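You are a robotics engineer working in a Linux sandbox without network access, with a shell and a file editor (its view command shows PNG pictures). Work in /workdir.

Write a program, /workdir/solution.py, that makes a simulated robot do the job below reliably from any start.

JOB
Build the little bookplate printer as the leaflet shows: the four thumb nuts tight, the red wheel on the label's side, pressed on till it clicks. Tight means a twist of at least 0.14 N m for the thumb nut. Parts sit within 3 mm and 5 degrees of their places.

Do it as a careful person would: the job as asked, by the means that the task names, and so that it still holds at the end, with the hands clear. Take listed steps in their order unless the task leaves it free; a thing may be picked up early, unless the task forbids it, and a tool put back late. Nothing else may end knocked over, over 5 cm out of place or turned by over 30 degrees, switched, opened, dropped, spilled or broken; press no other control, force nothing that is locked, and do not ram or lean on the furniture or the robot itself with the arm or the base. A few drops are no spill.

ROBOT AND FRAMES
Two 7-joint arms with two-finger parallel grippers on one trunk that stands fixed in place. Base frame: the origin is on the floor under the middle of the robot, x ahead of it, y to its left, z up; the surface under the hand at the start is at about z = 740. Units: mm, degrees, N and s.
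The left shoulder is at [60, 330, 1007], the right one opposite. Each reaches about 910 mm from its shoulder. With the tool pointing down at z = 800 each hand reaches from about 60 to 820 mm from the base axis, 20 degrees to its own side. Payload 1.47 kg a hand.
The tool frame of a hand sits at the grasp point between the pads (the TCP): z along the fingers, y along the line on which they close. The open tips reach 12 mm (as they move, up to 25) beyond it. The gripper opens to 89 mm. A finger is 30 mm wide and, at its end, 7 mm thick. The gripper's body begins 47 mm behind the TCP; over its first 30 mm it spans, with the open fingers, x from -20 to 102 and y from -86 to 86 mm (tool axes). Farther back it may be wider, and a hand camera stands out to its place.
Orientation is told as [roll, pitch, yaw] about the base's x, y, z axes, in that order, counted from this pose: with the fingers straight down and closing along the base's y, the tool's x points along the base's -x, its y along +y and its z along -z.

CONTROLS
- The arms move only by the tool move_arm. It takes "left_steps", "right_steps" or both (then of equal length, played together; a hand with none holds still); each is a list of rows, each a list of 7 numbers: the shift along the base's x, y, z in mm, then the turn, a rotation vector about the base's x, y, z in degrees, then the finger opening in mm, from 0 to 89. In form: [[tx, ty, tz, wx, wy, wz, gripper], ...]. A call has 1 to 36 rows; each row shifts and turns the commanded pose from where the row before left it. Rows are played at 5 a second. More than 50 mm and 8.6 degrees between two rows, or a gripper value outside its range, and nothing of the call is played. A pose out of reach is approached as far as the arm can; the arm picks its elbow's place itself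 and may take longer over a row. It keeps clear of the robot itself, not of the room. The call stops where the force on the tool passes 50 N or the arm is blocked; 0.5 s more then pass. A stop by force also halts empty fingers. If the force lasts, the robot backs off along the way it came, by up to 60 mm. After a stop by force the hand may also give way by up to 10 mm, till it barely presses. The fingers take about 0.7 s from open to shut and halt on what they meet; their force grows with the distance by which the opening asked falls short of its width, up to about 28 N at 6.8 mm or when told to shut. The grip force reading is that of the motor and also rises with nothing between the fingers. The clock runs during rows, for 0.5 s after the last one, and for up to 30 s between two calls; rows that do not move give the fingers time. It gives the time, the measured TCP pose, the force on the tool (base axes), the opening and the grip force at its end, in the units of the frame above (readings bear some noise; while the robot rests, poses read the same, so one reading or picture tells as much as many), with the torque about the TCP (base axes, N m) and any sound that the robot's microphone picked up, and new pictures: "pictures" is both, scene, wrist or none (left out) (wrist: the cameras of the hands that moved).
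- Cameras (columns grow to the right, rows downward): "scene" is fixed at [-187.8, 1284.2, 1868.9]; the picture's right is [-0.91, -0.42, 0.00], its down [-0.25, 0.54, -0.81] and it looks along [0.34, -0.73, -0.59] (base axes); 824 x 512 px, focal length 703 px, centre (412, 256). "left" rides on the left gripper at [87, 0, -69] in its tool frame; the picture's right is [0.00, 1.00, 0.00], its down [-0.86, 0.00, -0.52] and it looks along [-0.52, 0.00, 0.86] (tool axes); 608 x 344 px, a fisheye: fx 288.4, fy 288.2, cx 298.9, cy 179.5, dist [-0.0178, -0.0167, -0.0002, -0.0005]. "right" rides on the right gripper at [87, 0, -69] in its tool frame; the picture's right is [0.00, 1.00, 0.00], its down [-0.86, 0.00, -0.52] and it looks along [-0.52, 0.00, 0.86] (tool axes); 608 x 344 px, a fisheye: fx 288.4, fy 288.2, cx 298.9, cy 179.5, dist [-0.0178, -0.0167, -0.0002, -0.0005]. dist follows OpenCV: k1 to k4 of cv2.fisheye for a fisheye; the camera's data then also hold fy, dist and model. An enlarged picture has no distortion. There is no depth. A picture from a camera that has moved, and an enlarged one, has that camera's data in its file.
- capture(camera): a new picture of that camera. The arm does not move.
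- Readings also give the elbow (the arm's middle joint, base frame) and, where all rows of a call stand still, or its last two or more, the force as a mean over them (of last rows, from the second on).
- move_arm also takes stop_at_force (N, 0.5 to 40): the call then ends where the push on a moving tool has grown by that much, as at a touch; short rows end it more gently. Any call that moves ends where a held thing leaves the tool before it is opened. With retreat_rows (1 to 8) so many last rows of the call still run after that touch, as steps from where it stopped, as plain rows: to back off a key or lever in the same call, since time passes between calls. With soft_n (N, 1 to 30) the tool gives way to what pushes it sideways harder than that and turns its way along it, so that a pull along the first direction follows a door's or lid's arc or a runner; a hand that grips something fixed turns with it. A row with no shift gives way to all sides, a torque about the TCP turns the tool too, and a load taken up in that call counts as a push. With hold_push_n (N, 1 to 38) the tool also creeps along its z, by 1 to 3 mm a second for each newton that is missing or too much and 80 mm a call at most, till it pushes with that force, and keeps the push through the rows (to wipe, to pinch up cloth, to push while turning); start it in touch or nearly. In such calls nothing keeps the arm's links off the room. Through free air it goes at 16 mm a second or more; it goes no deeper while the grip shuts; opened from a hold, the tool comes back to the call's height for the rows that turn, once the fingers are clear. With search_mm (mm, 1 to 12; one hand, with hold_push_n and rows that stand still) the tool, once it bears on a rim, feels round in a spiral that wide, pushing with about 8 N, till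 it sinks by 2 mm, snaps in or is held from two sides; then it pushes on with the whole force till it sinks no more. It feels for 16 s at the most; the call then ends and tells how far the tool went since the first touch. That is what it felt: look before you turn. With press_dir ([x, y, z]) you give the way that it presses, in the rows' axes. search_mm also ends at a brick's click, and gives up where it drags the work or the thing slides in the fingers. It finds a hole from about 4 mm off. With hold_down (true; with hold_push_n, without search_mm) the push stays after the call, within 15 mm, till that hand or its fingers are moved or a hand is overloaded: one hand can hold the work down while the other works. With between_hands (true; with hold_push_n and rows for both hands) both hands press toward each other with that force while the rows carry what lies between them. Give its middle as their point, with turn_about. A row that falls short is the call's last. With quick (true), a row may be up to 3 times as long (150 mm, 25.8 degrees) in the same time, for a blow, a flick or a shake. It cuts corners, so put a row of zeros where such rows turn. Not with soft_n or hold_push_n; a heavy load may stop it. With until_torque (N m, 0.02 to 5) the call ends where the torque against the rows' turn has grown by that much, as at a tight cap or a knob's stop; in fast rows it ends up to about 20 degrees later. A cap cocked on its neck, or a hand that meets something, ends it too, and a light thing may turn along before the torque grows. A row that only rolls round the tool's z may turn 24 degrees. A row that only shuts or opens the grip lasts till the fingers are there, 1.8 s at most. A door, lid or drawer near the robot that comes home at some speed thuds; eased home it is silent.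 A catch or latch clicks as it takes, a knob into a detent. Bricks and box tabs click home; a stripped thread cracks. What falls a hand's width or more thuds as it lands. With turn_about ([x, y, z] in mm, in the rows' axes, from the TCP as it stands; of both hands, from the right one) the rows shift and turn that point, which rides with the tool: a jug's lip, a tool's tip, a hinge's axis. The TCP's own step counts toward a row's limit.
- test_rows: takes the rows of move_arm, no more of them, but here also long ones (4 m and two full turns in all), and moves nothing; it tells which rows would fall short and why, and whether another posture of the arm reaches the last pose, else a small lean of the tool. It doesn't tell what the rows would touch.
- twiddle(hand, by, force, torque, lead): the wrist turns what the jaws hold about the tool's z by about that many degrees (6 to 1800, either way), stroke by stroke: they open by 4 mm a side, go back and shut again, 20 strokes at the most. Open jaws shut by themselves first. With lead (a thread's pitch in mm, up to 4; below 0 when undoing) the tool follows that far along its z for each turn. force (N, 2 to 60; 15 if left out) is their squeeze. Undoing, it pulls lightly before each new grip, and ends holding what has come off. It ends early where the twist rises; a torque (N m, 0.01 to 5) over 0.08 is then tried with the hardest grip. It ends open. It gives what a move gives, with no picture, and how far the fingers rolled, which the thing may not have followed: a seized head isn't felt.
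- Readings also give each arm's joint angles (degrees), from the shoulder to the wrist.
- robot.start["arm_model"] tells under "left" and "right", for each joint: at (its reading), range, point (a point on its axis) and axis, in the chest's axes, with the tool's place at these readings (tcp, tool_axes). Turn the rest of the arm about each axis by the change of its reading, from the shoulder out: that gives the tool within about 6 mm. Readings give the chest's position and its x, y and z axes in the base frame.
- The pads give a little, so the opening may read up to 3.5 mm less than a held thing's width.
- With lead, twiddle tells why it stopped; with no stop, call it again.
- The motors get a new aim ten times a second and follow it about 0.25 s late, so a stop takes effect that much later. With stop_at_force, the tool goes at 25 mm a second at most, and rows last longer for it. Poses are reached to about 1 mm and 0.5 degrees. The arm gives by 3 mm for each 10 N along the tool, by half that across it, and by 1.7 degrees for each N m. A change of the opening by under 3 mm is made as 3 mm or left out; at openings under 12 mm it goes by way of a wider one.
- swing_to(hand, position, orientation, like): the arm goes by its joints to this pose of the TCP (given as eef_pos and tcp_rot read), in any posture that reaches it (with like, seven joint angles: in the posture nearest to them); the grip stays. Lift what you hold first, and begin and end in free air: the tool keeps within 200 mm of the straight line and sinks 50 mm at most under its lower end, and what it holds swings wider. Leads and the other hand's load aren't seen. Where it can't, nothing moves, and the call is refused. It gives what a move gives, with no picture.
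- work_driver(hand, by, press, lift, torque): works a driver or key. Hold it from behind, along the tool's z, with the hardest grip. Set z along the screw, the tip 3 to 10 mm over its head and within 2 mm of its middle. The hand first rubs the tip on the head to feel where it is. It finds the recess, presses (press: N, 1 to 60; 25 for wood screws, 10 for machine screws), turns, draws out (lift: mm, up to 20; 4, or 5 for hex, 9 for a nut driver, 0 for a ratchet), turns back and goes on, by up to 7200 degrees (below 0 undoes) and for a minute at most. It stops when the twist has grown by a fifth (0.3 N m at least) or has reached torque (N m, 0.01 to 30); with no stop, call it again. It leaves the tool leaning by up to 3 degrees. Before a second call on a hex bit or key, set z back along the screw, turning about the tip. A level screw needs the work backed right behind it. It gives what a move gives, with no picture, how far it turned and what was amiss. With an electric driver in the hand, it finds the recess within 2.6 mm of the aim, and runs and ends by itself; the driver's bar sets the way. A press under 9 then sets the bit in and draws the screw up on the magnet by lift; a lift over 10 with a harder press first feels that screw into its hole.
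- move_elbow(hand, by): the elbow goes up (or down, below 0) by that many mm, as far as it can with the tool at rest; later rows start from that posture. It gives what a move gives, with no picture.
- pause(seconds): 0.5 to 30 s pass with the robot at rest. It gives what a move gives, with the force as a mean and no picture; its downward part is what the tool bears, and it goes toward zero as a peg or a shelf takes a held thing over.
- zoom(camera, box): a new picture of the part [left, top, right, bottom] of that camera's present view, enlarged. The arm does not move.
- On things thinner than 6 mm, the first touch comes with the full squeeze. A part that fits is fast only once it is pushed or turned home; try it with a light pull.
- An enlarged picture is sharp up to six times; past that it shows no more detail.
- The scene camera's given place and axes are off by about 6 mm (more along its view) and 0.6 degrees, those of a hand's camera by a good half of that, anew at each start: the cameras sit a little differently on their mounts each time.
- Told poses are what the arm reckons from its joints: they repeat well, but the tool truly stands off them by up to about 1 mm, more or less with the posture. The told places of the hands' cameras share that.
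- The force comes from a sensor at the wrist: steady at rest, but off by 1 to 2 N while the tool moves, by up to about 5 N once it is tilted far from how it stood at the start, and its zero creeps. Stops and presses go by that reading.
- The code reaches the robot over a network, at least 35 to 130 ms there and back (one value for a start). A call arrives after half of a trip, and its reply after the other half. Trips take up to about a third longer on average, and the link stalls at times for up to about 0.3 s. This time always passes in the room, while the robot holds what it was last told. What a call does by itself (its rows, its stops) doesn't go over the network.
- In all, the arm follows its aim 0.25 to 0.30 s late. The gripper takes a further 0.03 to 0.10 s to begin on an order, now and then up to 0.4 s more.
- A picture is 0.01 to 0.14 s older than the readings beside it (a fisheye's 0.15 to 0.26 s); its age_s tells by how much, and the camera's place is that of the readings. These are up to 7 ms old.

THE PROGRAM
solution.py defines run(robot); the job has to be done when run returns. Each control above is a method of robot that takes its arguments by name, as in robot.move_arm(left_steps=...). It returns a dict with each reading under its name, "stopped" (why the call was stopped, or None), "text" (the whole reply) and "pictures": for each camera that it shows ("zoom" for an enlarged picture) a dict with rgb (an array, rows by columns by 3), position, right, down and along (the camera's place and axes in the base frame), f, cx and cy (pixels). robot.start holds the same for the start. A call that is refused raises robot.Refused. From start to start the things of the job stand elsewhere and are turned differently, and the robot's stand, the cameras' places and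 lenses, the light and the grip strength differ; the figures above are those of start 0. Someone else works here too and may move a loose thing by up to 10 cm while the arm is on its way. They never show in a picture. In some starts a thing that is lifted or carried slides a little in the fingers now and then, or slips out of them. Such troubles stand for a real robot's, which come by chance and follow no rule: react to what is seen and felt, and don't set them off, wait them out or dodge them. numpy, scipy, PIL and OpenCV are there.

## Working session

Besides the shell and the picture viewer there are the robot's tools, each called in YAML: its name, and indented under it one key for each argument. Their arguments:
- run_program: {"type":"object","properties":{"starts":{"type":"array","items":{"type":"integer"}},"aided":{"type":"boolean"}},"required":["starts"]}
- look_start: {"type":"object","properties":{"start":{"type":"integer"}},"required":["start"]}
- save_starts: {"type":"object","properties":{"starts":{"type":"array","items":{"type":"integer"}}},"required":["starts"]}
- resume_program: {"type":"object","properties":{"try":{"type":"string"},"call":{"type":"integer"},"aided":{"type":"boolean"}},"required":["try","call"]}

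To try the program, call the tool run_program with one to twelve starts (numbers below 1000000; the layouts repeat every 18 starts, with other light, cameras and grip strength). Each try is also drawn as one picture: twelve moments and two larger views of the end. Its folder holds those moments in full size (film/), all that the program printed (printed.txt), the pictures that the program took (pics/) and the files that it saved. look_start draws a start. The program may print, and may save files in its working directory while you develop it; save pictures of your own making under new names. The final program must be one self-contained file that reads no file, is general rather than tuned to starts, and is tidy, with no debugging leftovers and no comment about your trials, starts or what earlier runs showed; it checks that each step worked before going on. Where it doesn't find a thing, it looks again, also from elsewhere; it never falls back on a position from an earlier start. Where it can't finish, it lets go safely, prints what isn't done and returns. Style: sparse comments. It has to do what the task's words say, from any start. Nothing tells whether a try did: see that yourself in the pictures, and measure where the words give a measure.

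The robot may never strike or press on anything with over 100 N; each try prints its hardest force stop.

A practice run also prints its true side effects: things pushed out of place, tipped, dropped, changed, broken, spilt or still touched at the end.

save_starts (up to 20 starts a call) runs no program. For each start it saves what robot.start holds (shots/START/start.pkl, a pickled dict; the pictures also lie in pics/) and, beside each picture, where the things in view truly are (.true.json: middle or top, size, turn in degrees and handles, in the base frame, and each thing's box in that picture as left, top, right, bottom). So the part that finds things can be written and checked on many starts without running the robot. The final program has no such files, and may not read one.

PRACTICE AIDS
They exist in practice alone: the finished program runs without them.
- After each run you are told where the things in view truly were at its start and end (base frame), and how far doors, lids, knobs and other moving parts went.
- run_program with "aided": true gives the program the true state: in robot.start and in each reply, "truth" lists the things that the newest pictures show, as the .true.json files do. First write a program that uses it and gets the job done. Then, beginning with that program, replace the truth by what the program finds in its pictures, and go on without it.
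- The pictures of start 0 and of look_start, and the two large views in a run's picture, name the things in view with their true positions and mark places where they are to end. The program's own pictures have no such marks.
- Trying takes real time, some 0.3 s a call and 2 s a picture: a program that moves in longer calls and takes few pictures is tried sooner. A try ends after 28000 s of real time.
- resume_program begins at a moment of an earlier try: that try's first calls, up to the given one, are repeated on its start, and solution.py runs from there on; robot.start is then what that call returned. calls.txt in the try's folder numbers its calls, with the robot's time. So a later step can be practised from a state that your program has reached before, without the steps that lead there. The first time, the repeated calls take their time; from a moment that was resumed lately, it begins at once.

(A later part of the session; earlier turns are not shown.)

```bash
cd /workdir && cat src/c_models.py src/d_arm.py src/e_plan.py
```

```text
# ---------------------------------------------------------------- the gripper and the parts

HOLE, NOTCH, COLLAR = 1, 2, 3
RODS = [(a, b) for b in (43, -43) for a in (-30, 30)]
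ROD_TOP, DECK = 112.0, 14.0
TABLE, MAT = 740.0, np.array([280.0, 860.0, 9.0])


def tip(gap):
    """How far the finger tips reach beyond the TCP."""
    return float(np.interp(gap, [0, 16, 26, 32, 40, 50, 58, 70, 89], [24.3, 25.2, 25.1, 24.7, 24.0, 22.7, 21.0, 18.4, 12.2]))


def finger_shape(gap):
    shape, end = Shape(), tip(gap) - 0.003 * gap
    for s in (-1, 1):
        y = s * 0.505 * gap
        shape.line([15.7, y + s * 7.1, end - 4], [15.7, y + s * 7.1, end - (14 if gap > 60 else 11)], X, X, 0.7)
        shape.line([14.7, y + s * 2.7, end - 1], [14.7, y + s * 6.3, end - 1], X, X, 0.5)
        shape.line([11, y, end - 1.15], [-11, y, end - 1.15], X, X, 1)
        shape.line([-15, y, end - 5], [-15, y, end - 30], X, X, 1)
    return shape


def span(low, high):
    low, high = np.asarray(low, float), np.asarray(high, float)
    return pose((low + high) / 2), np.abs(high - low) / 2


def gripper_boxes(gap, camera=True):
    end, y = tip(gap), gap / 2
    boxes = [span((-23, -50, -70), (23, 50, -45)), span((-34, -47, -140), (34, 47, -70))]
    for s in (-1, 1):
        boxes += [span((-16, s * y, end - 42), (16, s * (y + 7.2), end)),
                  span((-9, s * y, end - 42), (9, s * (y + 13), end - 10)),
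                  span((-13, s * (y + 3), end - 60), (13, s * (y + 24), end - 36)),
                  span((-10, s * (y + 20), end - 76), (10, s * (50 + 0.84 * y), end - 50))]
    if camera:
        boxes += [span((-54, -17, -122), (-30, 17, -78)), span((-48, -48, -260), (48, 48, -140)),
                  span((20, -14, -128), (80, 14, -47)), (pose((96, 0, -80), turn(Y, -31)), np.array([14, 17, 13.0]))]
    return boxes


def bar_shape(height, notches):
    shape, half = Shape(), height / 2
    shape.block((0, 0, 0), (84, 16, height), 1.5, bevel=0.15,
                keep=lambda p: (abs(p[:, 0]) > 7.4) | ~np.isin(np.sign(p[:, 2]), notches))
    for s, a in itertools.product((-1, 1), repeat=2):
        shape.ring((a * 30.1, 0, s * half), 4.8, s * Z, 20, tag=HOLE)
        if s in notches:
            shape.line((a * 6.6, -7, s * half), (a * 6.6, 7, s * half), s * Z, s * Z, 1.5, NOTCH)
            shape.ring((0, a * 8, s * half), 6.5, a * Y, 12, arc=(-75, 75), u=-s * Z, tag=NOTCH)
    return shape


def nut_shape():
    """The origin is the middle of the head; the collar is below it."""
    shape = Shape()
    for s in (-1, 1):
        shape.ring((0, 0, s * 4.5), 12.8, s * Z, 36, solid=True)
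    shape.side((0, 0, -4), (0, 0, 4), 12.8, 1.2)
    shape.ring((0, 0, 4.5), 4.3, Z, 24, tag=HOLE)
    shape.ring((0, 0, -8.5), 4.3, -Z, 24, tag=HOLE)
    shape.ring((0, 0, -8.5), 8.0, -Z, 30, solid=True, tag=COLLAR)
    shape.side((0, 0, -8.2), (0, 0, -4.8), 8.0, 1.0, COLLAR)
    shape.boxes = [(pose(R=turn(Z, a)), np.array([12.5, 5.2, 4.5])) for a in (0, 45, 90, 135)]
    return shape


def roller_shape(reach):
    """The axis is x; the stub at +x ends at reach."""
    shape = Shape()
    for s, end in ((-1, 53), (1, reach)):
        shape.ring((s * 32.8, 0, 0), 15.8, s * X, 36, solid=True)
        shape.ring((s * (end - 0.3), 0, 0), 5.4, s * X, 16, solid=True)
        shape.side((s * 35, 0, 0), (s * (end - 2), 0, 0), 5.9, 1.5)
    shape.side((-31, 0, 0), (31, 0, 0), 16)
    shape.boxes = [(pose(R=turn(X, a)), np.array([33, 14.7, 6.1])) for a in (0, 45, 90, 135)]
    shape.boxes.append(span((-53, -4.5, -4.5), (reach, 4.5, 4.5)))
    return shape


def slab_shape(size):
    shape = Shape()
    shape.block((0, 0, 0), size, 2.5, 2.0, 0.3)
    return shape


def mat_shape():
    """The origin is the middle of its top."""
    shape = Shape()
    shape.block((0, 0, -MAT[2] / 2), MAT, 8, 8, keep=lambda p: p[:, 2] > -1)
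    return shape


def wheel_shape():
    """The origin is the middle of the rim; the hub is below it."""
    shape = Shape()
    shape.ring((0, 0, -20.5), 11, -Z, 30, solid=True)
    shape.side((0, 0, -20), (0, 0, -8), 11, 1.5)
    for s in (-1, 1):
        shape.ring((0, 0, s * 3.5), 29, s * Z, 60, solid=True)
        shape.ring((0, 0, s * 6.5), 26, s * Z, 48)
    shape.ring((0, 0, 7.3), 7.5, Z, 20, solid=True, tag=COLLAR)
    shape.boxes = [(pose(R=turn(Z, a)), np.array([26.5, 11, 6])) for a in (0, 45, 90, 135)]
    shape.boxes.append(span((-8, -8, -20.5), (8, 8, 0)))
    return shape


def base_shape():
    """The origin is under its middle; x runs along it and the label faces -y."""
    shape = Shape()
    shape.block((0, 0, 6.9), (209.5, 115.6, 13.4), 3, 4)
    for s in (-1, 1):
        shape.block((s * 68.2, 0, 32.9), (11.5, 67.7, 37.8), 3, 4)
    for a, b in RODS:
        shape.side((a, b, 16), (a, b, 109), 3.95, 2)
        shape.ring((a, b, ROD_TOP), 3, Z, 12, tag=HOLE)
        shape.boxes.append(span((a - 3.4, b - 3.4, DECK), (a + 3.4, b + 3.4, ROD_TOP)))
    return shape


SHAPES = {"base": base_shape(), "bearing": bar_shape(22, [1]), "block": bar_shape(46, [-1, 1]),
          "cap": bar_shape(16, [-1]), "nut": nut_shape(), "short roller": roller_shape(53),
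          "long roller": roller_shape(78), "plate": slab_shape((190, 56, 8)), "felt": slab_shape((110, 52, 5)),
          "wheel": wheel_shape(), "mat": mat_shape()}
BARS = {"bearing": 22.0, "block": 46.0, "cap": 16.0}
ROUND = ("nut", "wheel")


# ---------------------------------------------------------------- arms

SPARE = np.array([15, 15, 15, 42, 15, 15, 22])


class Trouble(Exception):
    """A step did not work as planned."""


def split_yaw(R):
    """R as a turn about the vertical after the smallest tilt."""
    q = Rotation.from_matrix(R @ DOWN).as_quat()
    yaw = math.degrees(2 * math.atan2(q[2], q[3]))
    return yaw, rotvec(turn(Z, -yaw) @ R @ DOWN)


class Arm:
    def __init__(self, robot, name):
        self.robot, self.name, self.side = robot, name, 1 if name == "left" else -1
        self.read(robot.start)
        self.opening, self.held, self.hold, self.width = 89.0, None, None, 0.0
        model = robot.start["arm_model"][name]
        chest = pose(robot.start["chest position"], np.array(robot.start["chest axes"]).T)
        self.points, self.axes = apply(chest, model["point"]), unit(np.array(model["axis"]) @ chest[:3, :3].T)
        self.zero, self.limits = np.array(model["at"]), np.array(model["range"])
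        self.tool = chest @ pose(model["tcp"], Rotation.from_matrix(np.array(model["tool_axes"]).T).as_matrix())
        self.shoulder = self.points[0]
        self.lens = robot.start["pictures"][name]
        self.told = inv(self.T) @ camera_pose(self.lens)
        self.camera, self.sureness = self.told, 0.0

    def read(self, reply):
        n = self.name
        self.T = pose(reply[n + "_eef_pos"], Rotation.from_euler("xyz", reply[n + "_tcp_rot"], degrees=True).as_matrix() @ DOWN)
        self.force, self.moment = np.array(reply[n + "_force"]), np.array(reply[n + "_moment"])
        self.gap, self.joints = reply[n + "_finger_gap"], np.array(reply[n + "_joint angles"])
        self.reply = reply
        return reply

    @property
    def at(self):
        return self.T[:3, 3].copy()

    def chain(self, q):
        """The tool's pose and each joint's point and axis at these angles."""
        M, points, axes = np.eye(4), [], []
        for p, a, change in zip(self.points, self.axes, q - self.zero):
            points.append(apply(M, p))
            axes.append(M[:3, :3] @ a)
            R = cv2.Rodrigues(a * math.radians(change))[0]
            M = M @ pose(p - R @ p, R)
        return M @ self.tool, np.array(points), np.array(axes)

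    def wound(self, T):
        """The yaw of a pose counted from the shoulder's direction, the way that the last joint winds: 0 to 360."""
        wrist = T[:3, 3] - 200 * T[:3, 2] - self.shoulder
        return (self.side * (split_yaw(T[:3, :3])[0] - heading(wrist))) % 360

    def solve(self, T, spare=1.0):
        """Joint angles with the elbow up that reach T with some room to spare, or None."""
        wrist = T[:3, 3] - 200 * T[:3, 2] - self.shoulder
        q = np.array([10 - self.side * heading(wrist), 15, -15, 100, 0, 65, self.wound(T) - 180])
        for _ in range(40):
            M, points, axes = self.chain(q)
            error = np.append(T[:3, 3] - M[:3, 3], 5 * rotvec(T[:3, :3] @ M[:3, :3].T))
            if np.abs(error).max() < 0.5:
                inside = (q > self.limits[:, 0] + spare * SPARE) & (q < self.limits[:, 1] - spare * np.minimum(SPARE, 22))
                return q if inside.all() else None
            J = np.vstack([np.radians(np.cross(axes, M[:3, 3] - points)).T, 5 * axes.T])
            step = J.T @ np.linalg.solve(J @ J.T + 0.02 * np.eye(6), error)
            q = q + step * min(1, 20 / np.abs(step).max())
        return None

    def play(self, rows, **options):
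        """Plays rows, in several calls if need be; tells whether they were stopped."""
        for first in range(0, len(rows), 36):
            part = [[float(v) for v in row] for row in rows[first:first + 36]]
            reply = self.read(self.robot.move_arm(**{self.name + "_steps": part}, pictures="none", **options))
            self.opening = part[-1][6]
            self.feel()
            if reply["stopped"]:
                return True
        return False

    def feel(self):
        if self.held and self.gap < self.width - 5.5:
            kind, self.held = self.held.kind, None
            raise Trouble(f"the {kind} slipped out of the fingers")

    def route(self, goals, pace):
        """The poses on the way through the goals; wide turns go the way that the last joint allows."""
        poses, T, wound = [], self.T, self.wound(self.T)
        wound += 360 * round((self.joints[6] + 180 - wound) / 360)
        for goal in goals:
            (yaw0, tilt0), (yaw1, tilt1) = split_yaw(T[:3, :3]), split_yaw(goal[:3, :3])
            sweep = wrap(yaw1 - yaw0)
            if abs(sweep) > 12:
                sweep += 360 * round((self.side * (self.wound(goal) - wound) - sweep) / 360)
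            d = goal[:3, 3] - T[:3, 3]
            n = max(1, math.ceil(max(np.linalg.norm(d) / pace, (abs(sweep) + np.linalg.norm(tilt1 - tilt0)) / 8)))
            poses += [pose(T[:3, 3] + d * k, turn(Z, yaw0 + sweep * k) @ turn(tilt0 + (tilt1 - tilt0) * k, 1) @ DOWN)
                      for k in np.arange(1, n + 1) / n]
            T, wound = goal, self.wound(goal)
        return poses

    def go(self, *goals, gap=None, pace=40.0, settle=0, **options):
        gap, poses = self.opening if gap is None else gap, [self.T] + self.route(goals, pace)
        rows = [[*(b - a)[:3, 3], *rotvec(b[:3, :3] @ a[:3, :3].T), gap] for a, b in zip(poses, poses[1:])]
        return self.play(rows + [[0] * 6 + [gap]] * settle, **options)

    def shift(self, d, pace=40.0, gap=None, settle=0, **options):
        gap, n = self.opening if gap is None else gap, max(1, math.ceil(np.linalg.norm(d) / pace))
        return self.play([[*(np.asarray(d) / n), 0, 0, 0, gap]] * n + [[0] * 6 + [gap]] * settle, **options)

    def press(self, force, way=-Z, rows=2, **options):
        self.play([[0] * 6 + [self.opening]] * rows, hold_push_n=force, press_dir=[float(v) for v in way], **options)

    def swing(self, T):
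        """Goes to a pose in the usual posture."""
        q, angles = self.solve(T), Rotation.from_matrix(T[:3, :3] @ DOWN).as_euler("xyz", degrees=True)
        try:
            self.read(self.robot.swing_to(hand=self.name, position=T[:3, 3].tolist(), orientation=angles.tolist(),
                                          **({} if q is None else {"like": q.tolist()})))
        except self.robot.Refused:
            self.go(T)

    def off(self, T):
        """How far the tool is from a pose, in mm or degrees."""
        return max(np.linalg.norm(T[:3, 3] - self.at), np.linalg.norm(rotvec(T[:3, :3] @ self.T[:3, :3].T)))

    def grip(self, gap):
        self.play([[0] * 6 + [gap]] * 2)

    def rest(self, seconds=0.5):
        self.read(self.robot.pause(seconds=seconds))
        self.feel()

    def boxes(self, T=None, gap=None, camera=True):
        T = self.T if T is None else T
        return [(T @ B, half) for B, half in gripper_boxes(self.gap if gap is None else gap, camera)]

    def pixels(self, points):
        """Where points of the room lie in the fisheye picture."""
        c = apply(inv(self.T @ self.camera), points)
        r = np.hypot(c[..., 0], c[..., 1]) + 1e-9
        t = np.arctan2(r, c[..., 2])
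        t = t * (1 + sum(k * np.minimum(t, 1.3) ** (2 * i + 2) for i, k in enumerate(self.lens["dist"])))
        return c[..., :2] * (t / r)[..., None] * [self.lens["f"], self.lens["fy"]] + [self.lens["cx"], self.lens["cy"]]

    def zoom(self, points):
        """An enlarged picture that takes in these points."""
        height, width = self.lens["rgb"].shape[:2]
        uv = self.pixels(np.asarray(points, float))
        low = np.clip(uv.min(0) - 6, 0, [width - 60, height - 60])
        high = np.clip(uv.max(0) + 6, low + 60, [width, height])
        return self.robot.zoom(camera=self.name, box=[int(v) for v in (*low, *high)])["pictures"]["zoom"]

    def view(self, points):
        return View(self.zoom(points), self.T @ self.camera, self.boxes(camera=False))

    def calibrate(self):
        """Finds the camera's place on the hand from pictures of the fingers."""
        pairs = []
        for gap in (40, 89):
            self.grip(gap)
            self.rest()
            shape = finger_shape(self.gap)
            frame = [(x, s * (gap / 2 + 16), z) for x, z in ((22, 32), (-15, -20)) for s in (-1, 1)]
            pairs.append((View(self.zoom(apply(self.T, frame)), self.told), shape))
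        offsets = sorted(itertools.product((0, -2.5, 2.5, -5, 5), (0, -2.5, 2.5, -5, 5), (0, -6, 6)), key=np.linalg.norm)
        for offset in offsets:
            start = pose(self.told[:3, :3] @ offset)
            T = fit(pairs, np.eye(4), (4, 4, 5, 0.25, 0.25, 0.25), (24, 16, 12, 8, 5, 3, 2), start=start)
            share = support(pairs, T)[0]
            if share > self.sureness:
                self.camera, self.sureness = inv(T) @ self.told, share
            if share > 0.93:
                break
        log("calibrated", self.name, self.camera[:3, 3], self.sureness, offset)  #dev


def camera_pose(picture):
    axes = np.stack([picture["right"], picture["down"], picture["along"]], 1)
    return pose(picture["position"], Rotation.from_matrix(axes).as_matrix())


# ---------------------------------------------------------------- clearances and grasps

def clearances(first, second, enough=30.0):
    """For each of the second boxes a lower bound of its distance from the first; below 0 where they overlap."""
    out = np.full(len(second), float(enough))
    if not first or not second:
        return out
    (A, a), (B, b) = ((np.array([box[0] for box in boxes]), np.array([box[1] for box in boxes])) for boxes in (first, second))
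    local = np.einsum("nmi,mij->nmj", A[:, None, :3, 3] - B[None, :, :3, 3], B[:, :3, :3])
    rough = np.linalg.norm(np.maximum(np.abs(local) - b, 0), axis=2) - np.linalg.norm(a, axis=1)[:, None]
    i, j = np.nonzero(rough < enough)
    u, v = A[i, :3, :3].transpose(0, 2, 1), B[j, :3, :3].transpose(0, 2, 1)
    across = np.cross(u[:, :, None], v[:, None]).reshape(-1, 9, 3)
    axes = np.concatenate([u, v, across / np.maximum(np.linalg.norm(across, axis=2, keepdims=True), 1e-3)], 1)
    apart = np.abs(np.einsum("nki,ni->nk", axes, A[i, :3, 3] - B[j, :3, 3]))
    apart -= np.einsum("nkj,nj->nk", np.abs(np.einsum("nki,nji->nkj", axes, u)), a[i])
    apart -= np.einsum("nkj,nj->nk", np.abs(np.einsum("nki,nji->nkj", axes, v)), b[j])
    apart[np.linalg.norm(axes, axis=2) < 0.99] = -1e3
    np.minimum.at(out, j, apart.max(1))
    return out


def clearance(first, second, enough=30.0):
    return float(clearances(first, second, enough).min(initial=enough))


def back(T, distance):
    return T @ pose((0, 0, -distance))


def upward(T):
    return [shifted(T, 30 * Z)]


def clear_of_rods(T):
    top = max(30, TABLE + MAT[2] + ROD_TOP + 45 - T[2, 3])
    return [shifted(T, k * top * Z) for k in (1, 0.6, 0.3)]


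Plan = collections.namedtuple("Plan", "cost thing arm grasp goal first_gap last_gap")


class Grasp:
    """A pose of the tool in a part's frame. Only a true one is used for putting the part in."""

    def __init__(self, closing, approach, tips, width, cost, true):
        R = np.stack([np.cross(closing, approach), closing, approach], 1)
        self.G, self.width, self.cost, self.true = pose(tips - approach * tip(width), R), width, cost, true


def grasp_family(closing, way, width, depths, pitches=(0,), offsets=(0,), cost=0.0, true=False, about=0.0):
    """Grasps from one way: the tips go to a depth past the part's origin, the hand pitches about the closing line."""
    out = []
    for s, (k, depth), pitch, offset in itertools.product((1, -1), enumerate(depths), pitches, offsets):
        approach = turn(closing, pitch) @ way
        tips = way * about + approach * (depth - about) + offset * np.cross(closing, way)
        price = cost + 2 * k + 0.1 * abs(pitch) + 0.25 * abs(offset - offsets[0])
        out.append(Grasp(s * closing, approach, tips, width, price, true))
    return out


def bar_grasps(height):
    top, out = -height / 2, []
    depths = [top + min(13, height - 5), top + 8.5]
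    out += grasp_family(Y, -Z, 16, depths, (0, -15, 15), (0, -14, 14), true=True, about=depths[0])
    for way in (Z, -Z):
        out += grasp_family(Y, way, 16, depths, (0, -20, 20, -40, 40), (0, -24, 24), 3, about=depths[0])
    for way in (Y, -Y):
        out += grasp_family(Z, way, height, (3, 0), (0, -20, 20), (0, -24, 24), 3)
    for way in (X, -X):
        out += grasp_family(Y, way, 16, (-20, -28), (0, -30, 30, -45, 45, -60, 60), cost=3, about=-30)
    for a in range(0, 360, 15):
        out += grasp_family(X, turn(X, a) @ Z, 84, (8, 4, 0), cost=6)
    return out


def round_grasps(width, depths, pitches, true, slants, step=15):
    out = []
    for a in range(0, 180, step):
        closing = turn(Z, a) @ Y
        out += grasp_family(closing, -Z, width, depths, pitches, true=true)
        for slant in slants:
            out += grasp_family(closing, turn(closing, slant) @ -Z, width, (7, 3, 0), cost=4)
    return out


def roller_grasps():
    return [g for a in (0, 15, -15, 30, -30, 45, -45) for way in [turn(X, a) @ -Z]
            for g in grasp_family(np.cross(way, X), way, 32, (9, 6), (0, -15, 15, -30, 30), true=True)]


def slab_grasps(width, depths):
    return [g for way in (Z, -Z) for offsets, true in (((59, 48), True), ((-59, -48), True), ((0, 25, -25), False))
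            for g in grasp_family(Y, way, width, depths, (0, -15, 15), offsets, true=true)]


GRASPS = {kind: bar_grasps(height) for kind, height in BARS.items()}
GRASPS.update({"nut": round_grasps(25.5, (5.0, 3.0), (0,), True, range(15, 360, 15), 30),
               "short roller": roller_grasps(), "long roller": roller_grasps(),
               "plate": slab_grasps(56, (2.5,)), "felt": slab_grasps(52, (5.0, 1.4)),
               "wheel": round_grasps(58, (8, 4), (-45, 45, -60, 60, -90, 90, -80, 80), True, (0, 135, 180, 225), 30)})
SUPPORTS = [[g for g in grasp_family(Y, -Z, 68, (-36,), (0, -15, 15, -30, 30), (s * 68,), about=-36)] for s in (-1, 1)]
```

```bash
cd /workdir && cat src/f_find.py
```

```text
# ---------------------------------------------------------------- finding things

CELL, LEAFLET = 4.0, 440.0
COLOURS = {"base": "green", "plate": "pale", "felt": "pale", "long roller": "pale", "short roller": "grey",
           "wheel": "red", "block": "green", "bearing": "brass", "cap": "black", "nut": "brass"}
FAMILY = {"pale": "grey", "black": "grey"}
UPRIGHT, SIDE, OVER = np.eye(3), turn(X, 90), turn(X, 180)
# How each kind can lie on a flat top, with the height of its origin; the first way is the one it is put in from.
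RESTS = {"base": [(UPRIGHT, 0)], "plate": [(UPRIGHT, 4), (OVER, 4)], "felt": [(UPRIGHT, 2.5), (OVER, 2.5)],
         "long roller": [(UPRIGHT, 16)], "short roller": [(UPRIGHT, 16)],
         "wheel": [(UPRIGHT, 20.5), (SIDE, 29), (OVER, 7)], "nut": [(UPRIGHT, 8.5), (SIDE, 12.8), (OVER, 4.5)]}
RESTS.update({kind: [(UPRIGHT, h / 2), (SIDE, 8), (SIDE.T, 8), (OVER, h / 2)] for kind, h in BARS.items()})
# The heights of the battens and cradles that some parts are laid out on.
SPACERS = {"plate": 8, "felt": 8, "long roller": 2, "short roller": 2}
# Other ways round that look much the same.
TWINS = {"bearing": [SIDE, SIDE.T, OVER], "cap": [SIDE, SIDE.T, OVER], "nut": [OVER], "wheel": [OVER],
         "long roller": [turn(Z, 180)]}


class Thing:
    def __init__(self, kind, T, flat=True):
        self.kind, self.shape = kind, SHAPES[kind]
        self.lay(T, flat)

    def lay(self, T, flat):
        """Sets the pose; a round part is turned about its axis till its y is level."""
        R = T[:3, :3]
        if self.kind.endswith("roller") and abs(R[2, 0]) < 0.99:
            y = unit(np.cross(Z, R[:, 0]))
            R = np.stack([R[:, 0], y, np.cross(R[:, 0], y)], 1)
        elif self.kind in ROUND:
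            y = unit(np.cross(Z, R[:, 2]) if abs(R[2, 2]) < 0.999 else np.cross(R[:, 2], X))
            R = np.stack([np.cross(y, R[:, 2]), y, R[:, 2]], 1)
        self.T, self.flat = pose(T[:3, 3], R), flat

    def boxes(self, T=None):
        return self.shape.placed(self.T if T is None else T)


def ramp(values, low, high):
    return np.clip((values - low) / (high - low), 0, 1)


def tints(view, mat):
    """How much each pixel looks like each colour, judged against the mat."""
    logs = np.log(view.smooth - 6)
    on_mat = view.cover(SHAPES["mat"].placed(mat), -4) & ~view.cover(view.blockers)
    shown = logs[on_mat] if on_mat.any() else logs.reshape(-1, 3)
    warm = np.minimum(shown[:, 0] - shown[:, 1], shown[:, 1] - shown[:, 2])
    r, g, b = np.moveaxis(logs - np.median(shown[warm >= np.percentile(warm, 40)], 0), 2, 0)
    green = ramp(g - r, 0.24, 0.34) * ramp(-r, -0.25, -0.1)
    grey = ramp(b - r, 0.08, 0.2) * (1 - green)
    brass = np.maximum(ramp(g - b, 0.14, 0.28), ramp(2 * g - b - r, 0.16, 0.3)) * (1 - green)
    return {"green": green, "grey": grey, "black": grey * ramp(-g, -0.15, 0.05), "pale": grey * ramp(g, -0.3, -0.05),
            "brass": brass, "red": ramp(r - g - 0.6 * np.maximum(g - b, 0), 0.25, 0.5)}


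def outline(views, shape, R, p, blur, count=60):
    """For many poses at once, how well the shape's edges lie on edges in the pictures (0 to 1)."""
    rows = shape.rows[np.linspace(0, len(shape.rows) - 1, count).astype(int)].astype(np.float32)
    R, p = R.astype(np.float32), p.astype(np.float32)
    points, tangents = rows[:, :3] @ R.transpose(0, 2, 1) + p[:, None], rows[:, 3:6] @ R.transpose(0, 2, 1)
    hits, seen = np.zeros(len(p)), np.full(len(p), 0.15 * count)
    for view in views:
        near = np.flatnonzero(view.inside(view.project(p), -0.3 * np.ptp(rows[:, :3], axis=0).max()))
        eye = ((view.eye - p[near])[:, None] @ R[near])[:, 0]
        facing = [eye @ n.T - (n * rows[:, :3]).sum(1) > 0.1 * np.linalg.norm(eye, axis=1)[:, None] for n in (rows[:, 6:9], rows[:, 9:12])]
        uv = view.project(points[near])
        along = view.project(points[near] + tangents[near]) - uv
        weight = (facing[0] | facing[1]) * view.inside(uv) * np.where(facing[0] & facing[1], 0.5, 1)
        u, v = np.moveaxis(np.rint(uv).astype(int) * (weight > 0)[..., None], 2, 0)
        slant = np.rint(np.arctan2(along[..., 1], along[..., 0]) * SLANTS / np.pi).astype(int) % SLANTS
        width = 4 * blur * max(1, 0.6 * view.f / np.linalg.norm(view.eye - p[0]))
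        hits[near] += (weight / (1 + (view.distances[slant, v, u] / width) ** 2)).sum(1)
        seen[near] += weight.sum(1)
    return hits / seen


def evolve(score, R, p, spread, rng, axes=np.eye(3), rounds=5, keep=40, brood=16):
    """Improves the best of many poses by trying others round them; returns them best first, with their scores."""
    for k in range(rounds):
        merit = score(R, p, 3.5 * 0.8 ** k)
        order = np.argsort(-merit)
        cells = np.hstack([np.rint(p / spread[:3].max() / 1.5), np.rint(3 * np.abs(R[:, :, 0]))])[order]
        best = order[np.sort(np.unique(cells, axis=0, return_index=True)[1])[:keep]]
        if k == rounds - 1:
            return [(pose(p[i], R[i]), merit[i]) for i in best]
        noise = rng.normal(size=(len(best), brood, 6)) * spread * 0.75 ** k * np.linspace(0, 1, brood)[:, None] ** 0.5
        R = Rotation.from_rotvec(np.radians(noise[..., 3:].reshape(-1, 3) @ axes.T)).as_matrix() @ np.repeat(R[best], brood, 0)
        p = (p[best, None] + noise[..., :3] @ axes.T).reshape(-1, 3)


def guesses(view, shape, T, spread, axes=np.eye(3)):
    """T and a few poses round it where the outline suits the picture."""
    rng, spread = np.random.default_rng(0), np.asarray(spread, float)
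    noise = rng.normal(size=(1500, 6)) * spread
    R, p = Rotation.from_rotvec(np.radians(noise[:, 3:] @ axes.T)).as_matrix() @ T[:3, :3], T[:3, 3] + noise[:, :3] @ axes.T
    found = evolve(lambda R, p, blur: outline([view], shape, R, p, blur, 120), R, p, spread / 3, rng, axes)
    return [T] + [U for U, _ in found[:5:2]]


def track(view, shape, T, spread, sigma, blockers=(), axes=np.eye(3)):
    """The pose near T that one picture shows, and the share of its edges seen."""
    pairs, best = [(view, shape)], (T, 0.0)
    for k, start in enumerate(guesses(view, shape, T, spread, axes)):
        U = fit(pairs, T, sigma, (12, 8, 5, 3, 2, 2), blockers, start, axes)
        share, count = support(pairs, U, blockers=blockers)
        share *= min(1, count / 25)
        if share > best[1] + 0.03 * (k > 0):
            best = U, share
    return best


def find_mat(views):
    """The mat's pose, from its edges and from the lighter wood beyond its ends, and the share of edges seen."""
    shape, light = SHAPES["mat"], [np.log(view.smooth.sum(2)) for view in views]
    ends = np.array([[(x, s * (MAT[1] / 2 + d), 0) for x in range(-120, 121, 30) for s in (-1, 1)] for d in (-14, 14)])

    def score(R, p, blur):
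        merit = outline(views, shape, R, p, blur)
        for view, image in zip(views, light):
            inner, outer = (view.project(row @ R.transpose(0, 2, 1) + p[:, None]) for row in ends)
            rise = np.clip(view.sample(image, outer) - view.sample(image, inner), -0.15, 0.15)
            merit += (rise * (view.inside(inner) & view.inside(outer))).mean(1)
        return merit

    grid = np.array(list(itertools.product(range(330, 800, 8), range(-300, 301, 12), range(-8, 9, 2))), float)
    R = Rotation.from_rotvec(np.radians(grid[:, 2:]) * Z).as_matrix()
    p = np.column_stack([grid[:, :2], np.full(len(grid), TABLE + MAT[2])])
    found = evolve(score, R, p, np.array([5, 8, 0, 0, 0, 1]), np.random.default_rng(0))
    log("mat", [(T[:2, 3].round(), round(m, 2)) for T, m in found[:20:3]])  #dev
    pairs = [(view, shape) for view in views]
    T = fit(pairs, found[0][0], (10, 10, 0.01, 0.01, 0.01, 2))
    return T, support(pairs, T)[0]


class Bench:
    """The mat, the table round it, and whatever stands behind it."""

    def __init__(self, mat, views):
        self.mat, self.top, self.far = mat, mat[2, 3], MAT[0] / 2
        place = lambda box: (mat @ box[0], box[1])
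        self.table = [place(span((-self.far - 30, -550, -60), (self.far + 140, 550, -MAT[2])))]
        self.solid = self.table + SHAPES["mat"].placed(mat)
        ys, bare, seen = np.arange(-550, 551, 10), 0, 0
        strip = apply(mat, [[(self.far + x, y, -MAT[2]) for x in (30, 45, 60)] for y in ys])
        for view in views:
            uv = view.project(strip)
            shown = view.inside(uv) & (view.sample(np.float32(view.cover(view.blockers, 2)), uv) == 0)
            shown &= np.abs(strip[..., 1] - view.eye[1]) < 200
            bare = bare + (shown & (view.sample(sum(tints(view, mat).values()), uv) < 0.3)).sum(1)
            seen = seen + shown.sum(1)
        taken = np.convolve(bare < 0.5 * seen, np.ones(3), "same") > 0
        self.behind = []
        for first, last in np.flatnonzero(np.diff(np.r_[0, taken, 0])).reshape(-1, 2):
            low, high = ys[first], ys[last - 1]
            if high - low > 90:
                board = pose((self.far + 70, (low + high) / 2, 150), turn(Y, 19.3)), np.array([10, (high - low) / 2, 170])
                front = self.far + (40 if abs(high - low - LEAFLET) < 50 else -4)
                self.behind += [place(span((front, low, -MAT[2]), (self.far + 140, high, 85))), place(board)]
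            log("behind", low, high)  #dev

    def tops(self, kind, T, base):
        """The heights of the tops that a thing there may lie on."""
        outside = (np.abs(apply(inv(self.mat), T[:3, 3])) - MAT / 2)[:2].max()
        on_deck = base is not None and (np.abs(apply(inv(base), T[:3, 3]))[:2] < [105, 58]).all()
        tops = self.top + np.array([0, -MAT[2], DECK, SPACERS.get(kind, 0)])
        return tops[[outside < 3, outside > -3, on_deck, outside < 0 and not on_deck]]


def levelled(kind, T, tops):
    """The nearest way of lying flat, and whether that is on one of the floors; None if the thing leans."""
    for rest, height in RESTS[kind]:
        up = T[:3, :3] @ rest[2]
        if kind.endswith("roller"):
            up = np.cross(T[:3, 0], np.cross(Z, T[:3, 0]))
        elif kind in ROUND and rest is SIDE:
            up = np.cross(T[:3, 2], np.cross(Z, T[:3, 2]))
        if angle(up, Z) < 14:
            R = turn(unit(np.cross(up, Z)), angle(up, Z)) @ T[:3, :3]
            z = min((floor + height for floor in tops), key=lambda z: abs(z - T[2, 3]))
            resting = abs(z - T[2, 3]) < 4.5
            return pose([*T[:2, 3], z if resting else T[2, 3]], R), resting
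    return None, False


def settle(views, kind, T, tops, blockers, reaches=(8, 5, 3, 2, 2)):
    """The best pose near T, either way round and leaning or flat: (pose, share of edges seen, whether flat)."""
    pairs, options = [(view, SHAPES[kind]) for view in views], []
    for twin in [UPRIGHT] + TWINS.get(kind, []):
        free = fit(pairs, T @ pose(R=twin), (8, 8, 6, 8, 8, 10), reaches, blockers)
        options.append((free, False, 0.0))
        flat, resting = levelled(kind, free, tops)
        if flat is not None:
            flat = fit(pairs, flat, (8, 8, 0.1 if resting and len(views) == 1 else 3, 0.02, 0.02, 10), reaches[1:], blockers)
            options.append((flat, True, 0.05 if resting else 0.03))
    scored = [(*support(pairs, T, blockers=blockers), T, flat, bonus) for T, flat, bonus in options]
    share, count, T, flat, _ = max(scored, key=lambda s: s[0] + s[4])
    if flat:
        T = levelled(kind, T, tops)[0]
    log("   settle", kind, " ".join("%.2f%s" % (s[0], "f" * s[3]) for s in scored), count)  #dev
    return T, share * min(1, count / 40), flat


class Search:
    """Looks for parts in a set of views: by colour in a grid of cells over the bench, then by outline."""

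    def __init__(self, views, bench, doubts, rng):
        self.views, self.bench, self.doubts, self.rng = views, bench, doubts, rng
        self.low, high = corners(bench.table).min(0) - 20, corners(bench.table).max(0) + 20
        self.low[2], high[2] = bench.top - MAT[2] - CELL / 2, bench.top + ROD_TOP + 30
        axes = [np.arange(a, b, CELL, np.float32) for a, b in zip(self.low, high)]
        self.size = np.array([len(a) for a in axes])
        self.cells = np.stack(np.meshgrid(*axes, indexing="ij"), -1).reshape(-1, 3)
        self.tints, self.pixels = [tints(view, bench.mat) for view in views], []
        for view in views:
            uv = view.project(self.cells)
            self.pixels.append((np.rint(uv).astype(np.int32) @ [1, view.rgb.shape[1]] * view.inside(uv)).astype(np.int32))
        self.blind = [view.cover(view.blockers, 2) | view.cover(bench.behind, -3) | ~view.cover(bench.table) for view in views]
        self.free = ~within(self.cells, bench.solid + bench.behind, -1.5)
        self.ground = np.full(self.size[:2], bench.top, np.float32)
        self.known, self.blockers, self.base = [], [], None

    def add(self, kind, T):
        boxes = SHAPES[kind].placed(T)
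        self.known.append((kind, [view.cover(boxes, 1.5) for view in self.views]))
        self.blockers += boxes
        self.base = T if kind == "base" else self.base
        near = np.flatnonzero(np.abs(self.cells[:, 1] - T[1, 3]) < 130)
        self.free[near[within(self.cells[near], boxes, -2)]] = False
        for box in boxes:
            (x0, y0, _), (x1, y1, _) = (np.maximum((f(corners([box], 25), 0) - self.low) / CELL, 0).astype(int) for f in (np.min, np.max))
            self.ground[x0:x1, y0:y1] = np.maximum(self.ground[x0:x1, y0:y1], corners([box])[:, 2].max())

    def volume(self, colour, on_top):
        """How well each cell agrees with the colour in the views that show it."""
        total, seen = np.zeros(len(self.cells), np.float32), np.zeros(len(self.cells), np.float32)
        for k, (tint, pixels) in enumerate(zip(self.tints, self.pixels)):
            weight = ~self.blind[k]
            for kind, covers in self.known:
                alike = FAMILY.get(COLOURS[kind], COLOURS[kind]) == FAMILY.get(colour, colour)
                weight = weight & ~(covers[k] & ((alike and not on_top) | (tint[colour] < 0.5)))
            weight[0, 0] = False
            total += (tint[colour] * weight).ravel()[pixels]
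            seen += weight.ravel()[pixels]
        return self.free * (total / (seen + 0.4)) ** 2

    def find(self, kind, on_top=False):
        """One more part of a kind, or None. With on_top it may lie on something of its own colour."""
        shape, rng, volume = SHAPES[kind], self.rng, self.volume(COLOURS[kind], on_top)
        extent = corners(shape.boxes)
        points = rng.uniform(extent.min(0) - 9, extent.max(0) + 9, (4000, 3))
        core = points[within(points, shape.boxes, -0.5)][:24]
        halo = points[within(points, shape.boxes, 9) & ~within(points, shape.boxes, 5)][:32]
        probes, signs = np.vstack([core, halo]), np.repeat([1 / len(core), -0.8 / len(halo)], [len(core), len(halo)])
        strides = np.array([self.size[1] * self.size[2], self.size[2], 1])

        def filled(R, p):
            cell = np.rint((probes @ R.transpose(0, 2, 1) + p[:, None] - self.low) / CELL).astype(int)
            return volume[np.clip(cell, 0, self.size - 1) @ strides] @ signs

        def score(R, p, blur):
            lowest = (R[:, 2] @ extent.T).min(1) + p[:, 2]
            ground = self.ground[tuple(np.clip((p - self.low) / CELL, 0, self.size - 1).astype(int).T[:2])]
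            astray = np.maximum(self.bench.top - MAT[2] - 4 - lowest, 0) + np.maximum(lowest - ground - 13, 0)
            doubt = sum(np.linalg.norm(p - spot, axis=1) < 15 for what, spot in self.doubts if what == kind)
            return filled(R, p) + 1.5 * outline(self.views, shape, R, p, blur) - 0.05 * astray - 0.15 * doubt

        middle = core.mean(0) if kind == "base" else np.zeros(3)
        above = self.cells[:, 2] - np.repeat(self.ground, self.size[2]) - middle[2]
        seeds = np.flatnonzero((volume > 0.25) & (np.abs(above) <= CELL / 2 if kind == "base" else above < 45))
        if not len(seeds):
            return None
        seeds = rng.choice(seeds, min(len(seeds), 2500), False, volume[seeds] ** 2 / (volume[seeds] ** 2).sum())
        turns = [turn(Z, a) @ rest for rest, _ in RESTS[kind][:2] for a in range(0, 360, 8)]
        if kind != "base":
            turns += list(Rotation.from_quat(rng.normal(size=(500, 4))).as_matrix())
        turns = np.array(turns)
        steps = np.rint((probes - middle) @ turns.transpose(0, 2, 1) / CELL).astype(int) @ strides
        rough = np.array([volume.take(seeds[:, None] + step, mode="clip") @ signs for step in steps])
        which = np.argsort(-rough, 0)[:3]
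        order = np.argsort(-np.take_along_axis(rough, which, 0).ravel())[:2500]
        R = turns[which.ravel()[order]]
        p = self.cells[seeds[order % len(seeds)]] - R @ middle
        found = evolve(score, R, p, np.array([5, 5, 1, 0, 0, 3] if kind == "base" else [3, 3, 3, 6, 6, 5]), rng)
        results, tried = [], []
        for T, merit in found:
            if len(tried) < 3 and merit > found[0][1] - 0.15 and all(
                    np.linalg.norm(T[:3, 3] - U[:3, 3]) > 8 or np.abs(T[:3, :3].T @ U[:3, :3]).max(0).min() < 0.9 for U in tried):
                tried.append(T)
                views = [view for view in self.views if view.inside(view.project(T[:3, 3]), -20)]
                results.append((*settle(views, kind, T, self.bench.tops(kind, T, self.base), self.blockers), merit))
        T, share, flat, merit = max(results, key=lambda r: r[1] + 0.5 * r[3])
        log("find", kind, T[:3, 3], "merit %.2f filled %.2f share %.2f" % (merit, filled(T[None, :3, :3], T[None, :3, 3])[0], share), flat, len(seeds))  #dev
        return Thing(kind, T, flat) if share > 0.42 and merit > 0.9 else None
```

```bash
cd /workdir && cat src/g_job.py
```

```text
# ---------------------------------------------------------------- looking, moving and handling

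class Workshop:
    """What is known of the bench, and the ways to look at it and to move things on it."""

    def __init__(self, robot):
        self.robot, self.rng = robot, np.random.default_rng(1)
        self.arms = [Arm(robot, "left"), Arm(robot, "right")]
        self.bench = self.base = None
        self.loose, self.built, self.spacers, self.doubts, self.memo = [], [], [], [], {}

    def printer(self):
        parts = [("base", np.eye(4))] + self.built if self.base is not None else []
        return [box for kind, place in parts for box in SHAPES[kind].placed(self.base @ place)]

    def things(self, without=None):
        return self.printer() + [box for thing in self.loose if thing is not without for box in thing.boxes()]

    def room(self, without=None):
        """The boxes of all that a hand may meet."""
        return self.bench.solid + self.bench.behind + self.things(without)

    def load(self, arm, T=None):
        return arm.held.boxes((arm.T if T is None else T) @ arm.hold) if arm.held else []

    def travel(self, arm, goal, gap=None, settle=2):
        """Goes to a pose through free air, no higher than need be."""
        gap, room, best = arm.opening if gap is None else gap, self.room(), (math.inf, [])
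        free = lambda T: clearances(arm.boxes(T, arm.gap if arm.held else max(gap, arm.gap)) + self.load(arm, T), room, 16)
        needed, straight = np.minimum(free(arm.T), free(goal)) - 1, [arm.T] + arm.route([goal], 35)
        for pull in (0, 60, 130):
            poses, heights, failed = [], [], 0
            for k, T in enumerate(straight):
                inward = unit((arm.shoulder - T[:3, 3]) * [1, 1, 0])
                T = shifted(T, pull * math.sin(math.pi * k / (len(straight) - 1)) * inward)
                if arm.held and k < len(straight) - 1:
                    T[2, 3] = min(T[2, 3], arm.at[2])
                while T[2, 3] < 1160 and (free(T) < needed).any():
                    T[2, 3] += 10
                poses.append(T)
                heights.append(T[2, 3])
            raised = np.where(np.array(heights) > [T[2, 3] + 1 for T in straight], heights, 0) if not arm.held else heights
            heights = np.maximum(heights, np.maximum(np.r_[raised[1:], 0], np.r_[0, raised[:-1]]))
            heights = np.minimum(np.maximum.accumulate(heights), np.maximum.accumulate(heights[::-1])[::-1])
            for k, T in enumerate(poses):
                T[2, 3] = heights[k]
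                failed += T[2, 3] >= 1160 or (k % 2 == 1 and arm.solve(T, 0.4) is None)
            cost = max(heights) - max(arm.at[2], goal[2, 3]) + 0.5 * pull + 100 * failed
            best = min(best, (cost, poses), key=lambda option: option[0])
            if cost < 30:
                break
        log("travel", arm.name, goal[:3, 3], "cost %.0f" % best[0], "top %.0f" % max(T[2, 3] for T in best[1]))  #dev
        if arm.go(*best[1], goal, gap=gap, settle=settle) or arm.off(goal) > (5 if settle else 30):
            raise Trouble("the arm did not get there")

    def park(self, arm):
        home = hand_pose((330, 480 * arm.side, 1060), 90 * arm.side)
        if arm.off(home) > 20:
            try:
                self.travel(arm, home, settle=1)
            except Trouble:
                arm.shift(max(0, 1050 - arm.at[2]) * Z)
            if arm.off(home) > 20 or np.abs(arm.joints - arm.solve(home)).max() > 50:
                arm.swing(home)

    def use(self, arm):
        self.park(self.arms[1 - self.arms.index(arm)])

    def gaze(self, point, yaws, slant=33, distance=250):
        """Brings a hand's camera to look down at a point along one of the yaws; gives the arm, or None."""
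        arms = sorted(self.arms, key=lambda arm: np.linalg.norm(point - arm.shoulder))
        for yaw, arm in itertools.product(yaws, arms):
            T = hand_pose((0, 0, 0), yaw, 31 - slant)
            T[:3, 3] = point - T[:3, :3] @ (distance * arm.camera[:3, 2] + arm.camera[:3, 3])
            if 25 < arm.wound(T) < 335 and clearance(arm.boxes(T, 89), self.room()) > 15 and arm.solve(T) is not None:
                self.use(arm)
                self.travel(arm, T, 89)
                return arm
        return None

    def tiles(self, extra=False):
        """Pictures all along the mat, and on request some more all round the printer."""
        views = []
        for arm in sorted(self.arms, key=lambda arm: -arm.side * (arm.at[1] - 480 * arm.side), reverse=True):
            self.use(arm)
            for k, y in enumerate((-120, 0, 120, 240, 360)):
                point, T = apply(self.bench.mat, (0, y * arm.side, 0)), hand_pose((0, 0, 0), 90 * arm.side, 12)
                T[:3, 3] = point + (50 if (k + extra) % 2 else -50, 0, 340) - T[:3, :3] @ arm.camera[:3, 3]
                while arm.solve(T) is None and T[0, 3] > 250:
                    T[0, 3] -= 15
                self.travel(arm, T, 89)
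                views.append(arm.view([point + (a, b * arm.side, 0) for a in (-190, 190) for b in (-40, 200)]))
        for yaw in (-15, 40, -50, 110, -110) if extra and self.base is not None else ():
            arm = self.gaze(apply(self.base, (0, 0, 40)), (yaw, yaw + 20, yaw - 20), 45, 300)
            if arm:
                views.append(arm.view(corners(self.printer(), 60)))
        return views

    def survey(self, views=None, needed=None):
        """Finds the base and all parts that are not built in; looks again if one of the needed kinds is missing."""
        views = views or self.tiles()
        for again in (False, True):
            search = Search(views, self.bench, self.doubts, self.rng)
            self.find_base(search)
            for kind, place in self.built:
                search.add(kind, self.base @ place)
            self.loose, missing = [], set()
            for kind in COLOURS if self.base is not None else ():
                for _ in range(len(dict(STEPS).get(kind, [])) - [k for k, _ in self.built].count(kind)):
                    thing = search.find(kind) or (search.find(kind, on_top=True) if again and kind in needed else None)
                    if thing:
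                        self.loose.append(thing)
                        search.add(kind, thing.T)
                    else:
                        missing.add(kind)
            needed = needed or list(COLOURS)
            if again or (self.base is not None and not missing & set(needed)):
                break
            views = views + self.tiles(extra=True)
        if self.base is None:
            raise Trouble("the base was not found")

    def find_base(self, search):
        if self.base is not None:
            pairs, blockers = [(view, SHAPES["base"]) for view in search.views], self.printer()[len(SHAPES["base"].boxes):]
            T = fit(pairs, self.base, (8, 8, 3, 0.02, 0.02, 5), blockers=blockers)
            if support(pairs, T, blockers=blockers)[0] > 0.48:
                T[2, 3] = self.bench.top
                self.base = T if np.abs(T - self.base)[:3, 3].max() > 4 else self.base
                return search.add("base", self.base)
        found = search.find("base")
        if found:
            same = self.base is None or found.T[:3, 1] @ self.base[:3, 1] > 0
            self.base = found.T @ pose(R=turn(Z, 0 if same else 180))
        if self.base is not None:
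            search.add("base", self.base)

    def look_at_base(self, arm, spread=4):
        shape = SHAPES["base"]
        view, blockers = arm.view(corners(shape.placed(self.base), 6)), self.things()[len(shape.boxes):] + self.load(arm)
        T, share = track(view, shape, self.base, (spread, spread, 0, 0, 0, spread / 3), (10, 10, 0.3, 0.1, 0.1, 5), blockers)
        log("base", T[:3, 3], rotvec(T[:3, :3]), "%.2f" % share, "tops", support([(view, shape)], T, HOLE, blockers))  #dev
        if share < 0.5:
            raise Trouble("the base is not where it was")
        self.base = pose([*T[:2, 3], self.bench.top], turn(Z, heading(T[:3, 0])))
        return view

    def look_at(self, arm, thing):
        extent = corners(thing.boxes(), 14)
        view = arm.view(np.vstack([extent, corners([(pose(thing.T[:3, 3]), np.array([45, 45, 0]))])]))
        blockers, tops = self.things(thing), self.bench.tops(thing.kind, thing.T, self.base)
        spread = (4, 4, 0.5, 1, 1, 4) if thing.flat else (4, 4, 2, 4, 4, 4)
        T = track(view, thing.shape, thing.T, spread, (8, 8, 2, 4, 4, 8), blockers)[0]
        T, share, flat = settle([view], thing.kind, T, tops, blockers, (16, 12, 8, 5, 3, 2))
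        log("look", thing.kind, T[:3, 3], (T - thing.T)[:3, 3], rotvec(T[:3, :3] @ thing.T[:3, :3].T), "%.2f" % share, flat)  #dev
        if share < 0.5:
            self.doubts.append((thing.kind, thing.T[:3, 3]))
            raise Trouble(f"the {thing.kind} is not where it was")
        thing.lay(T, flat)

    def look_in_hand(self, arm):
        thing, T0 = arm.held, arm.T @ arm.hold
        view = arm.view(corners(thing.boxes(T0), 12))
        T, share = track(view, thing.shape, T0, (3, 0, 3, 0, 5, 0), (3, 0.3, 1.5, 0.7, 4, 0.7), axes=arm.T[:3, :3])
        hold = inv(arm.T) @ T
        log("in hand", thing.kind, (hold - arm.hold)[:3, 3], rotvec(hold[:3, :3] @ arm.hold[:3, :3].T), "%.2f" % share)  #dev
        if share < 0.45:
            raise Trouble(f"the {thing.kind} lies oddly in the fingers")
        arm.hold = hold

    def fits(self, arm, T, width, room, way):
        """The cost and the opening for working at a pose, or None; way(T) gives the other poses that the hand takes."""
        if T[2, 2] > -0.4 or not 24 < arm.wound(T) < 336:
            return None
        key = arm.name, np.rint(T * [20, 20, 20, 2]).astype(int).tobytes(), width, way
        if key not in self.memo:
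            self.memo[key], poses = None, way(T)
            for spare in (14, 8, 5):
                gap = min(89.0, width + spare)
                clear = clearance(arm.boxes(T, gap), room, 8)
                for P in poses + [back(T, 20), back(T, 45)]:
                    clear = min(clear, clearance(arm.boxes(P, gap), room, 8)) if clear > 0.8 else clear
                if clear > 0.8:
                    q = arm.solve(T)
                    if q is not None and all(arm.solve(P, 0.7) is not None for P in (back(T, 60), poses[0], poses[-1])):
                        strain = 0.1 * angle(T[:3, 2], -Z) + abs(q[6]) / 100 + max(0, 70 - q[3]) / 8
                        self.memo[key] = 6 / clear + 0.3 * (14 - spare) + strain, gap
                    break
        return self.memo[key]

    def plan(self, thing, goals, way, room, true=True):
        """The cheapest way to take a thing to one of the goals, or None."""
        best, lift = None, clear_of_rods if self.on_printer(thing.T) else upward
        if true and thing.kind == "nut" and not thing.flat:
            return None
        for grasp, arm in itertools.product(sorted(GRASPS[thing.kind], key=lambda g: g.cost), self.arms):
            bound = best.cost - grasp.cost if best else math.inf
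            usable = [goal for goal in goals if goal[2, :3] @ grasp.G[:3, 2] < -0.4] if bound > 1.5 and (grasp.true or not true) else []
            taking = usable and self.fits(arm, thing.T @ grasp.G, grasp.width, room, lift)
            for goal in usable if taking and taking[0] < bound else ():
                putting = self.fits(arm, goal @ grasp.G, grasp.width, room, way)
                if putting and (not best or grasp.cost + taking[0] + putting[0] < best.cost):
                    best = Plan(grasp.cost + taking[0] + putting[0], thing, arm, grasp, goal, taking[1], putting[1])
        return best

    def on_printer(self, T):
        return (np.abs(apply(inv(self.base), T[:3, 3]))[:2] < [125, 85]).all()

    def reach(self, arm, T, gap):
        """Brings the open fingers from close by to a grasp."""
        arm.go(back(T, 24), gap=gap, settle=1)
        if arm.go(T, pace=5, stop_at_force=8) and arm.off(T) > 2.5:
            raise Trouble("the fingers met something")

    def pick(self, plan):
        """Takes the thing up. False if a close look shows that the plan does not suit it."""
        _, thing, arm, grasp, _, gap, _ = plan
        self.use(arm)
        self.travel(arm, back(thing.T @ grasp.G, 70), gap)
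        before, flat = thing.T @ grasp.G, thing.flat
        self.look_at(arm, thing)
        T, room, self.memo = thing.T @ grasp.G, self.room(thing), {}
        taking = self.fits(arm, T, grasp.width, room, upward)
        if not taking or np.abs(rotvec(T[:3, :3] @ before[:3, :3].T)).max() > 10 or (flat and not thing.flat):
            return False
        self.reach(arm, T, taking[1])
        arm.grip(grasp.width - 9)
        if abs(arm.gap - grasp.width + 1) > 4:
            arm.grip(taking[1])
            raise Trouble(f"the fingers missed the {thing.kind}")
        arm.hold = inv(grasp.G)
        arm.hold[[0, 2], 3] = (inv(arm.T) @ thing.T)[[0, 2], 3]
        arm.held, arm.width = thing, grasp.width
        self.loose.remove(thing)
        if not self.withdraw(arm):
            raise Trouble(f"the {thing.kind} is stuck")
        return True

    def withdraw(self, arm):
        """Lifts what the hand holds clear of its place."""
        room, T, out = self.room(), arm.T @ arm.hold, -arm.T[:3, 2]
        rise = self.bench.top + ROD_TOP + 12 - corners(self.load(arm))[:, 2].min() if self.on_printer(T) else 28
        moves = [max(rise, 15) * Z, 45 * out, 45 * unit(out * [1, 1, 0]) + 3 * Z]
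        before = np.minimum(clearances(self.load(arm), room), 0)
        rubs = [min((clearances(arm.held.boxes(shifted(T, k * d)), room) - before).min() for k in (0.15, 0.3, 0.5, 0.75, 1)) for d in moves]
        move = moves[0] if rubs[0] > -3 or (arm.held.kind in BARS and T[2, 2] ** 2 > 0.9) else moves[int(np.argmax(rubs))]
        return not arm.shift(move, pace=15, stop_at_force=22)

    def let_go(self, arm, gap, distance=45):
        arm.held = None
        arm.grip(gap)
        arm.shift(-distance * arm.T[:3, 2], pace=20, settle=2)

    def spots(self, thing, keep_free=()):
        """Some roomy places on the mat near a thing."""
        others = self.things(thing) + self.bench.behind + self.spacers + list(keep_free)
        grid = apply(self.bench.mat, list(itertools.product(range(-90, 91, 20), range(-380, 381, 20), [0])))
        space = clearances(others, [(pose(p + 20 * Z), np.array([1, 1, 20.0])) for p in grid], 90)
        stretch = np.min([np.linalg.norm((grid - arm.shoulder)[:, :2], axis=1) for arm in self.arms], 0)
        merit = space - 0.06 * np.linalg.norm(grid - thing.T[:3, 3], axis=1) - 0.15 * np.abs(stretch - 470)
        spots = []
        for p in grid[np.argsort(-merit)]:
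            if len(spots) < 5 and all(np.linalg.norm(p - q) > 70 for q in spots):
                spots.append(p)
        return spots

    def layings(self, thing, rests, keep_free=()):
        """Poses in which a thing can be laid down on the mat, in groups by place and way of lying."""
        others = self.things(thing) + self.bench.behind + self.spacers + list(keep_free)
        for spot, (rest, height) in itertools.product(self.spots(thing, keep_free), rests):
            poses = [pose(spot + height * Z, turn(Z, yaw) @ rest) for yaw in range(0, 360, 30)]
            yield [T for T in poses if clearance(thing.boxes(T), others) > 10]

    def lay_down(self, arm, goal, gap):
        thing = arm.held
        self.travel(arm, shifted(goal, 25 * Z) @ inv(arm.hold))
        self.look_in_hand(arm)
        arm.go(shifted(goal, 12 * Z) @ inv(arm.hold), settle=1)
        arm.shift(-16 * Z, pace=3, stop_at_force=thing.kind in ROUND and 2.5 or 4)
        self.let_go(arm, gap)
        self.loose.append(Thing(thing.kind, goal))

    def make_safe(self, arm):
        """Puts down whatever is between the fingers, and takes the hand away."""
        try:
            if arm.held and (self.withdraw(arm) if self.on_printer(arm.T) else True):
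                tool = pose(self.spots(Thing(arm.held.kind, arm.T))[0], arm.T[:3, :3])
                tool[2, 3] += self.bench.top + 25 - corners(self.load(arm, tool) + arm.boxes(tool))[:, 2].min()
                self.travel(arm, tool)
                arm.shift(-45 * Z, pace=4, stop_at_force=4)
        except Trouble:
            pass
        if arm.at[2] < self.bench.top + ROD_TOP + 60:
            self.let_go(arm, min(89.0, arm.gap + 9) if arm.held else max(arm.opening, arm.gap), 30)
            arm.shift(max(0, self.bench.top + ROD_TOP + 45 - arm.at[2]) * Z, pace=20)
        arm.held = None
```

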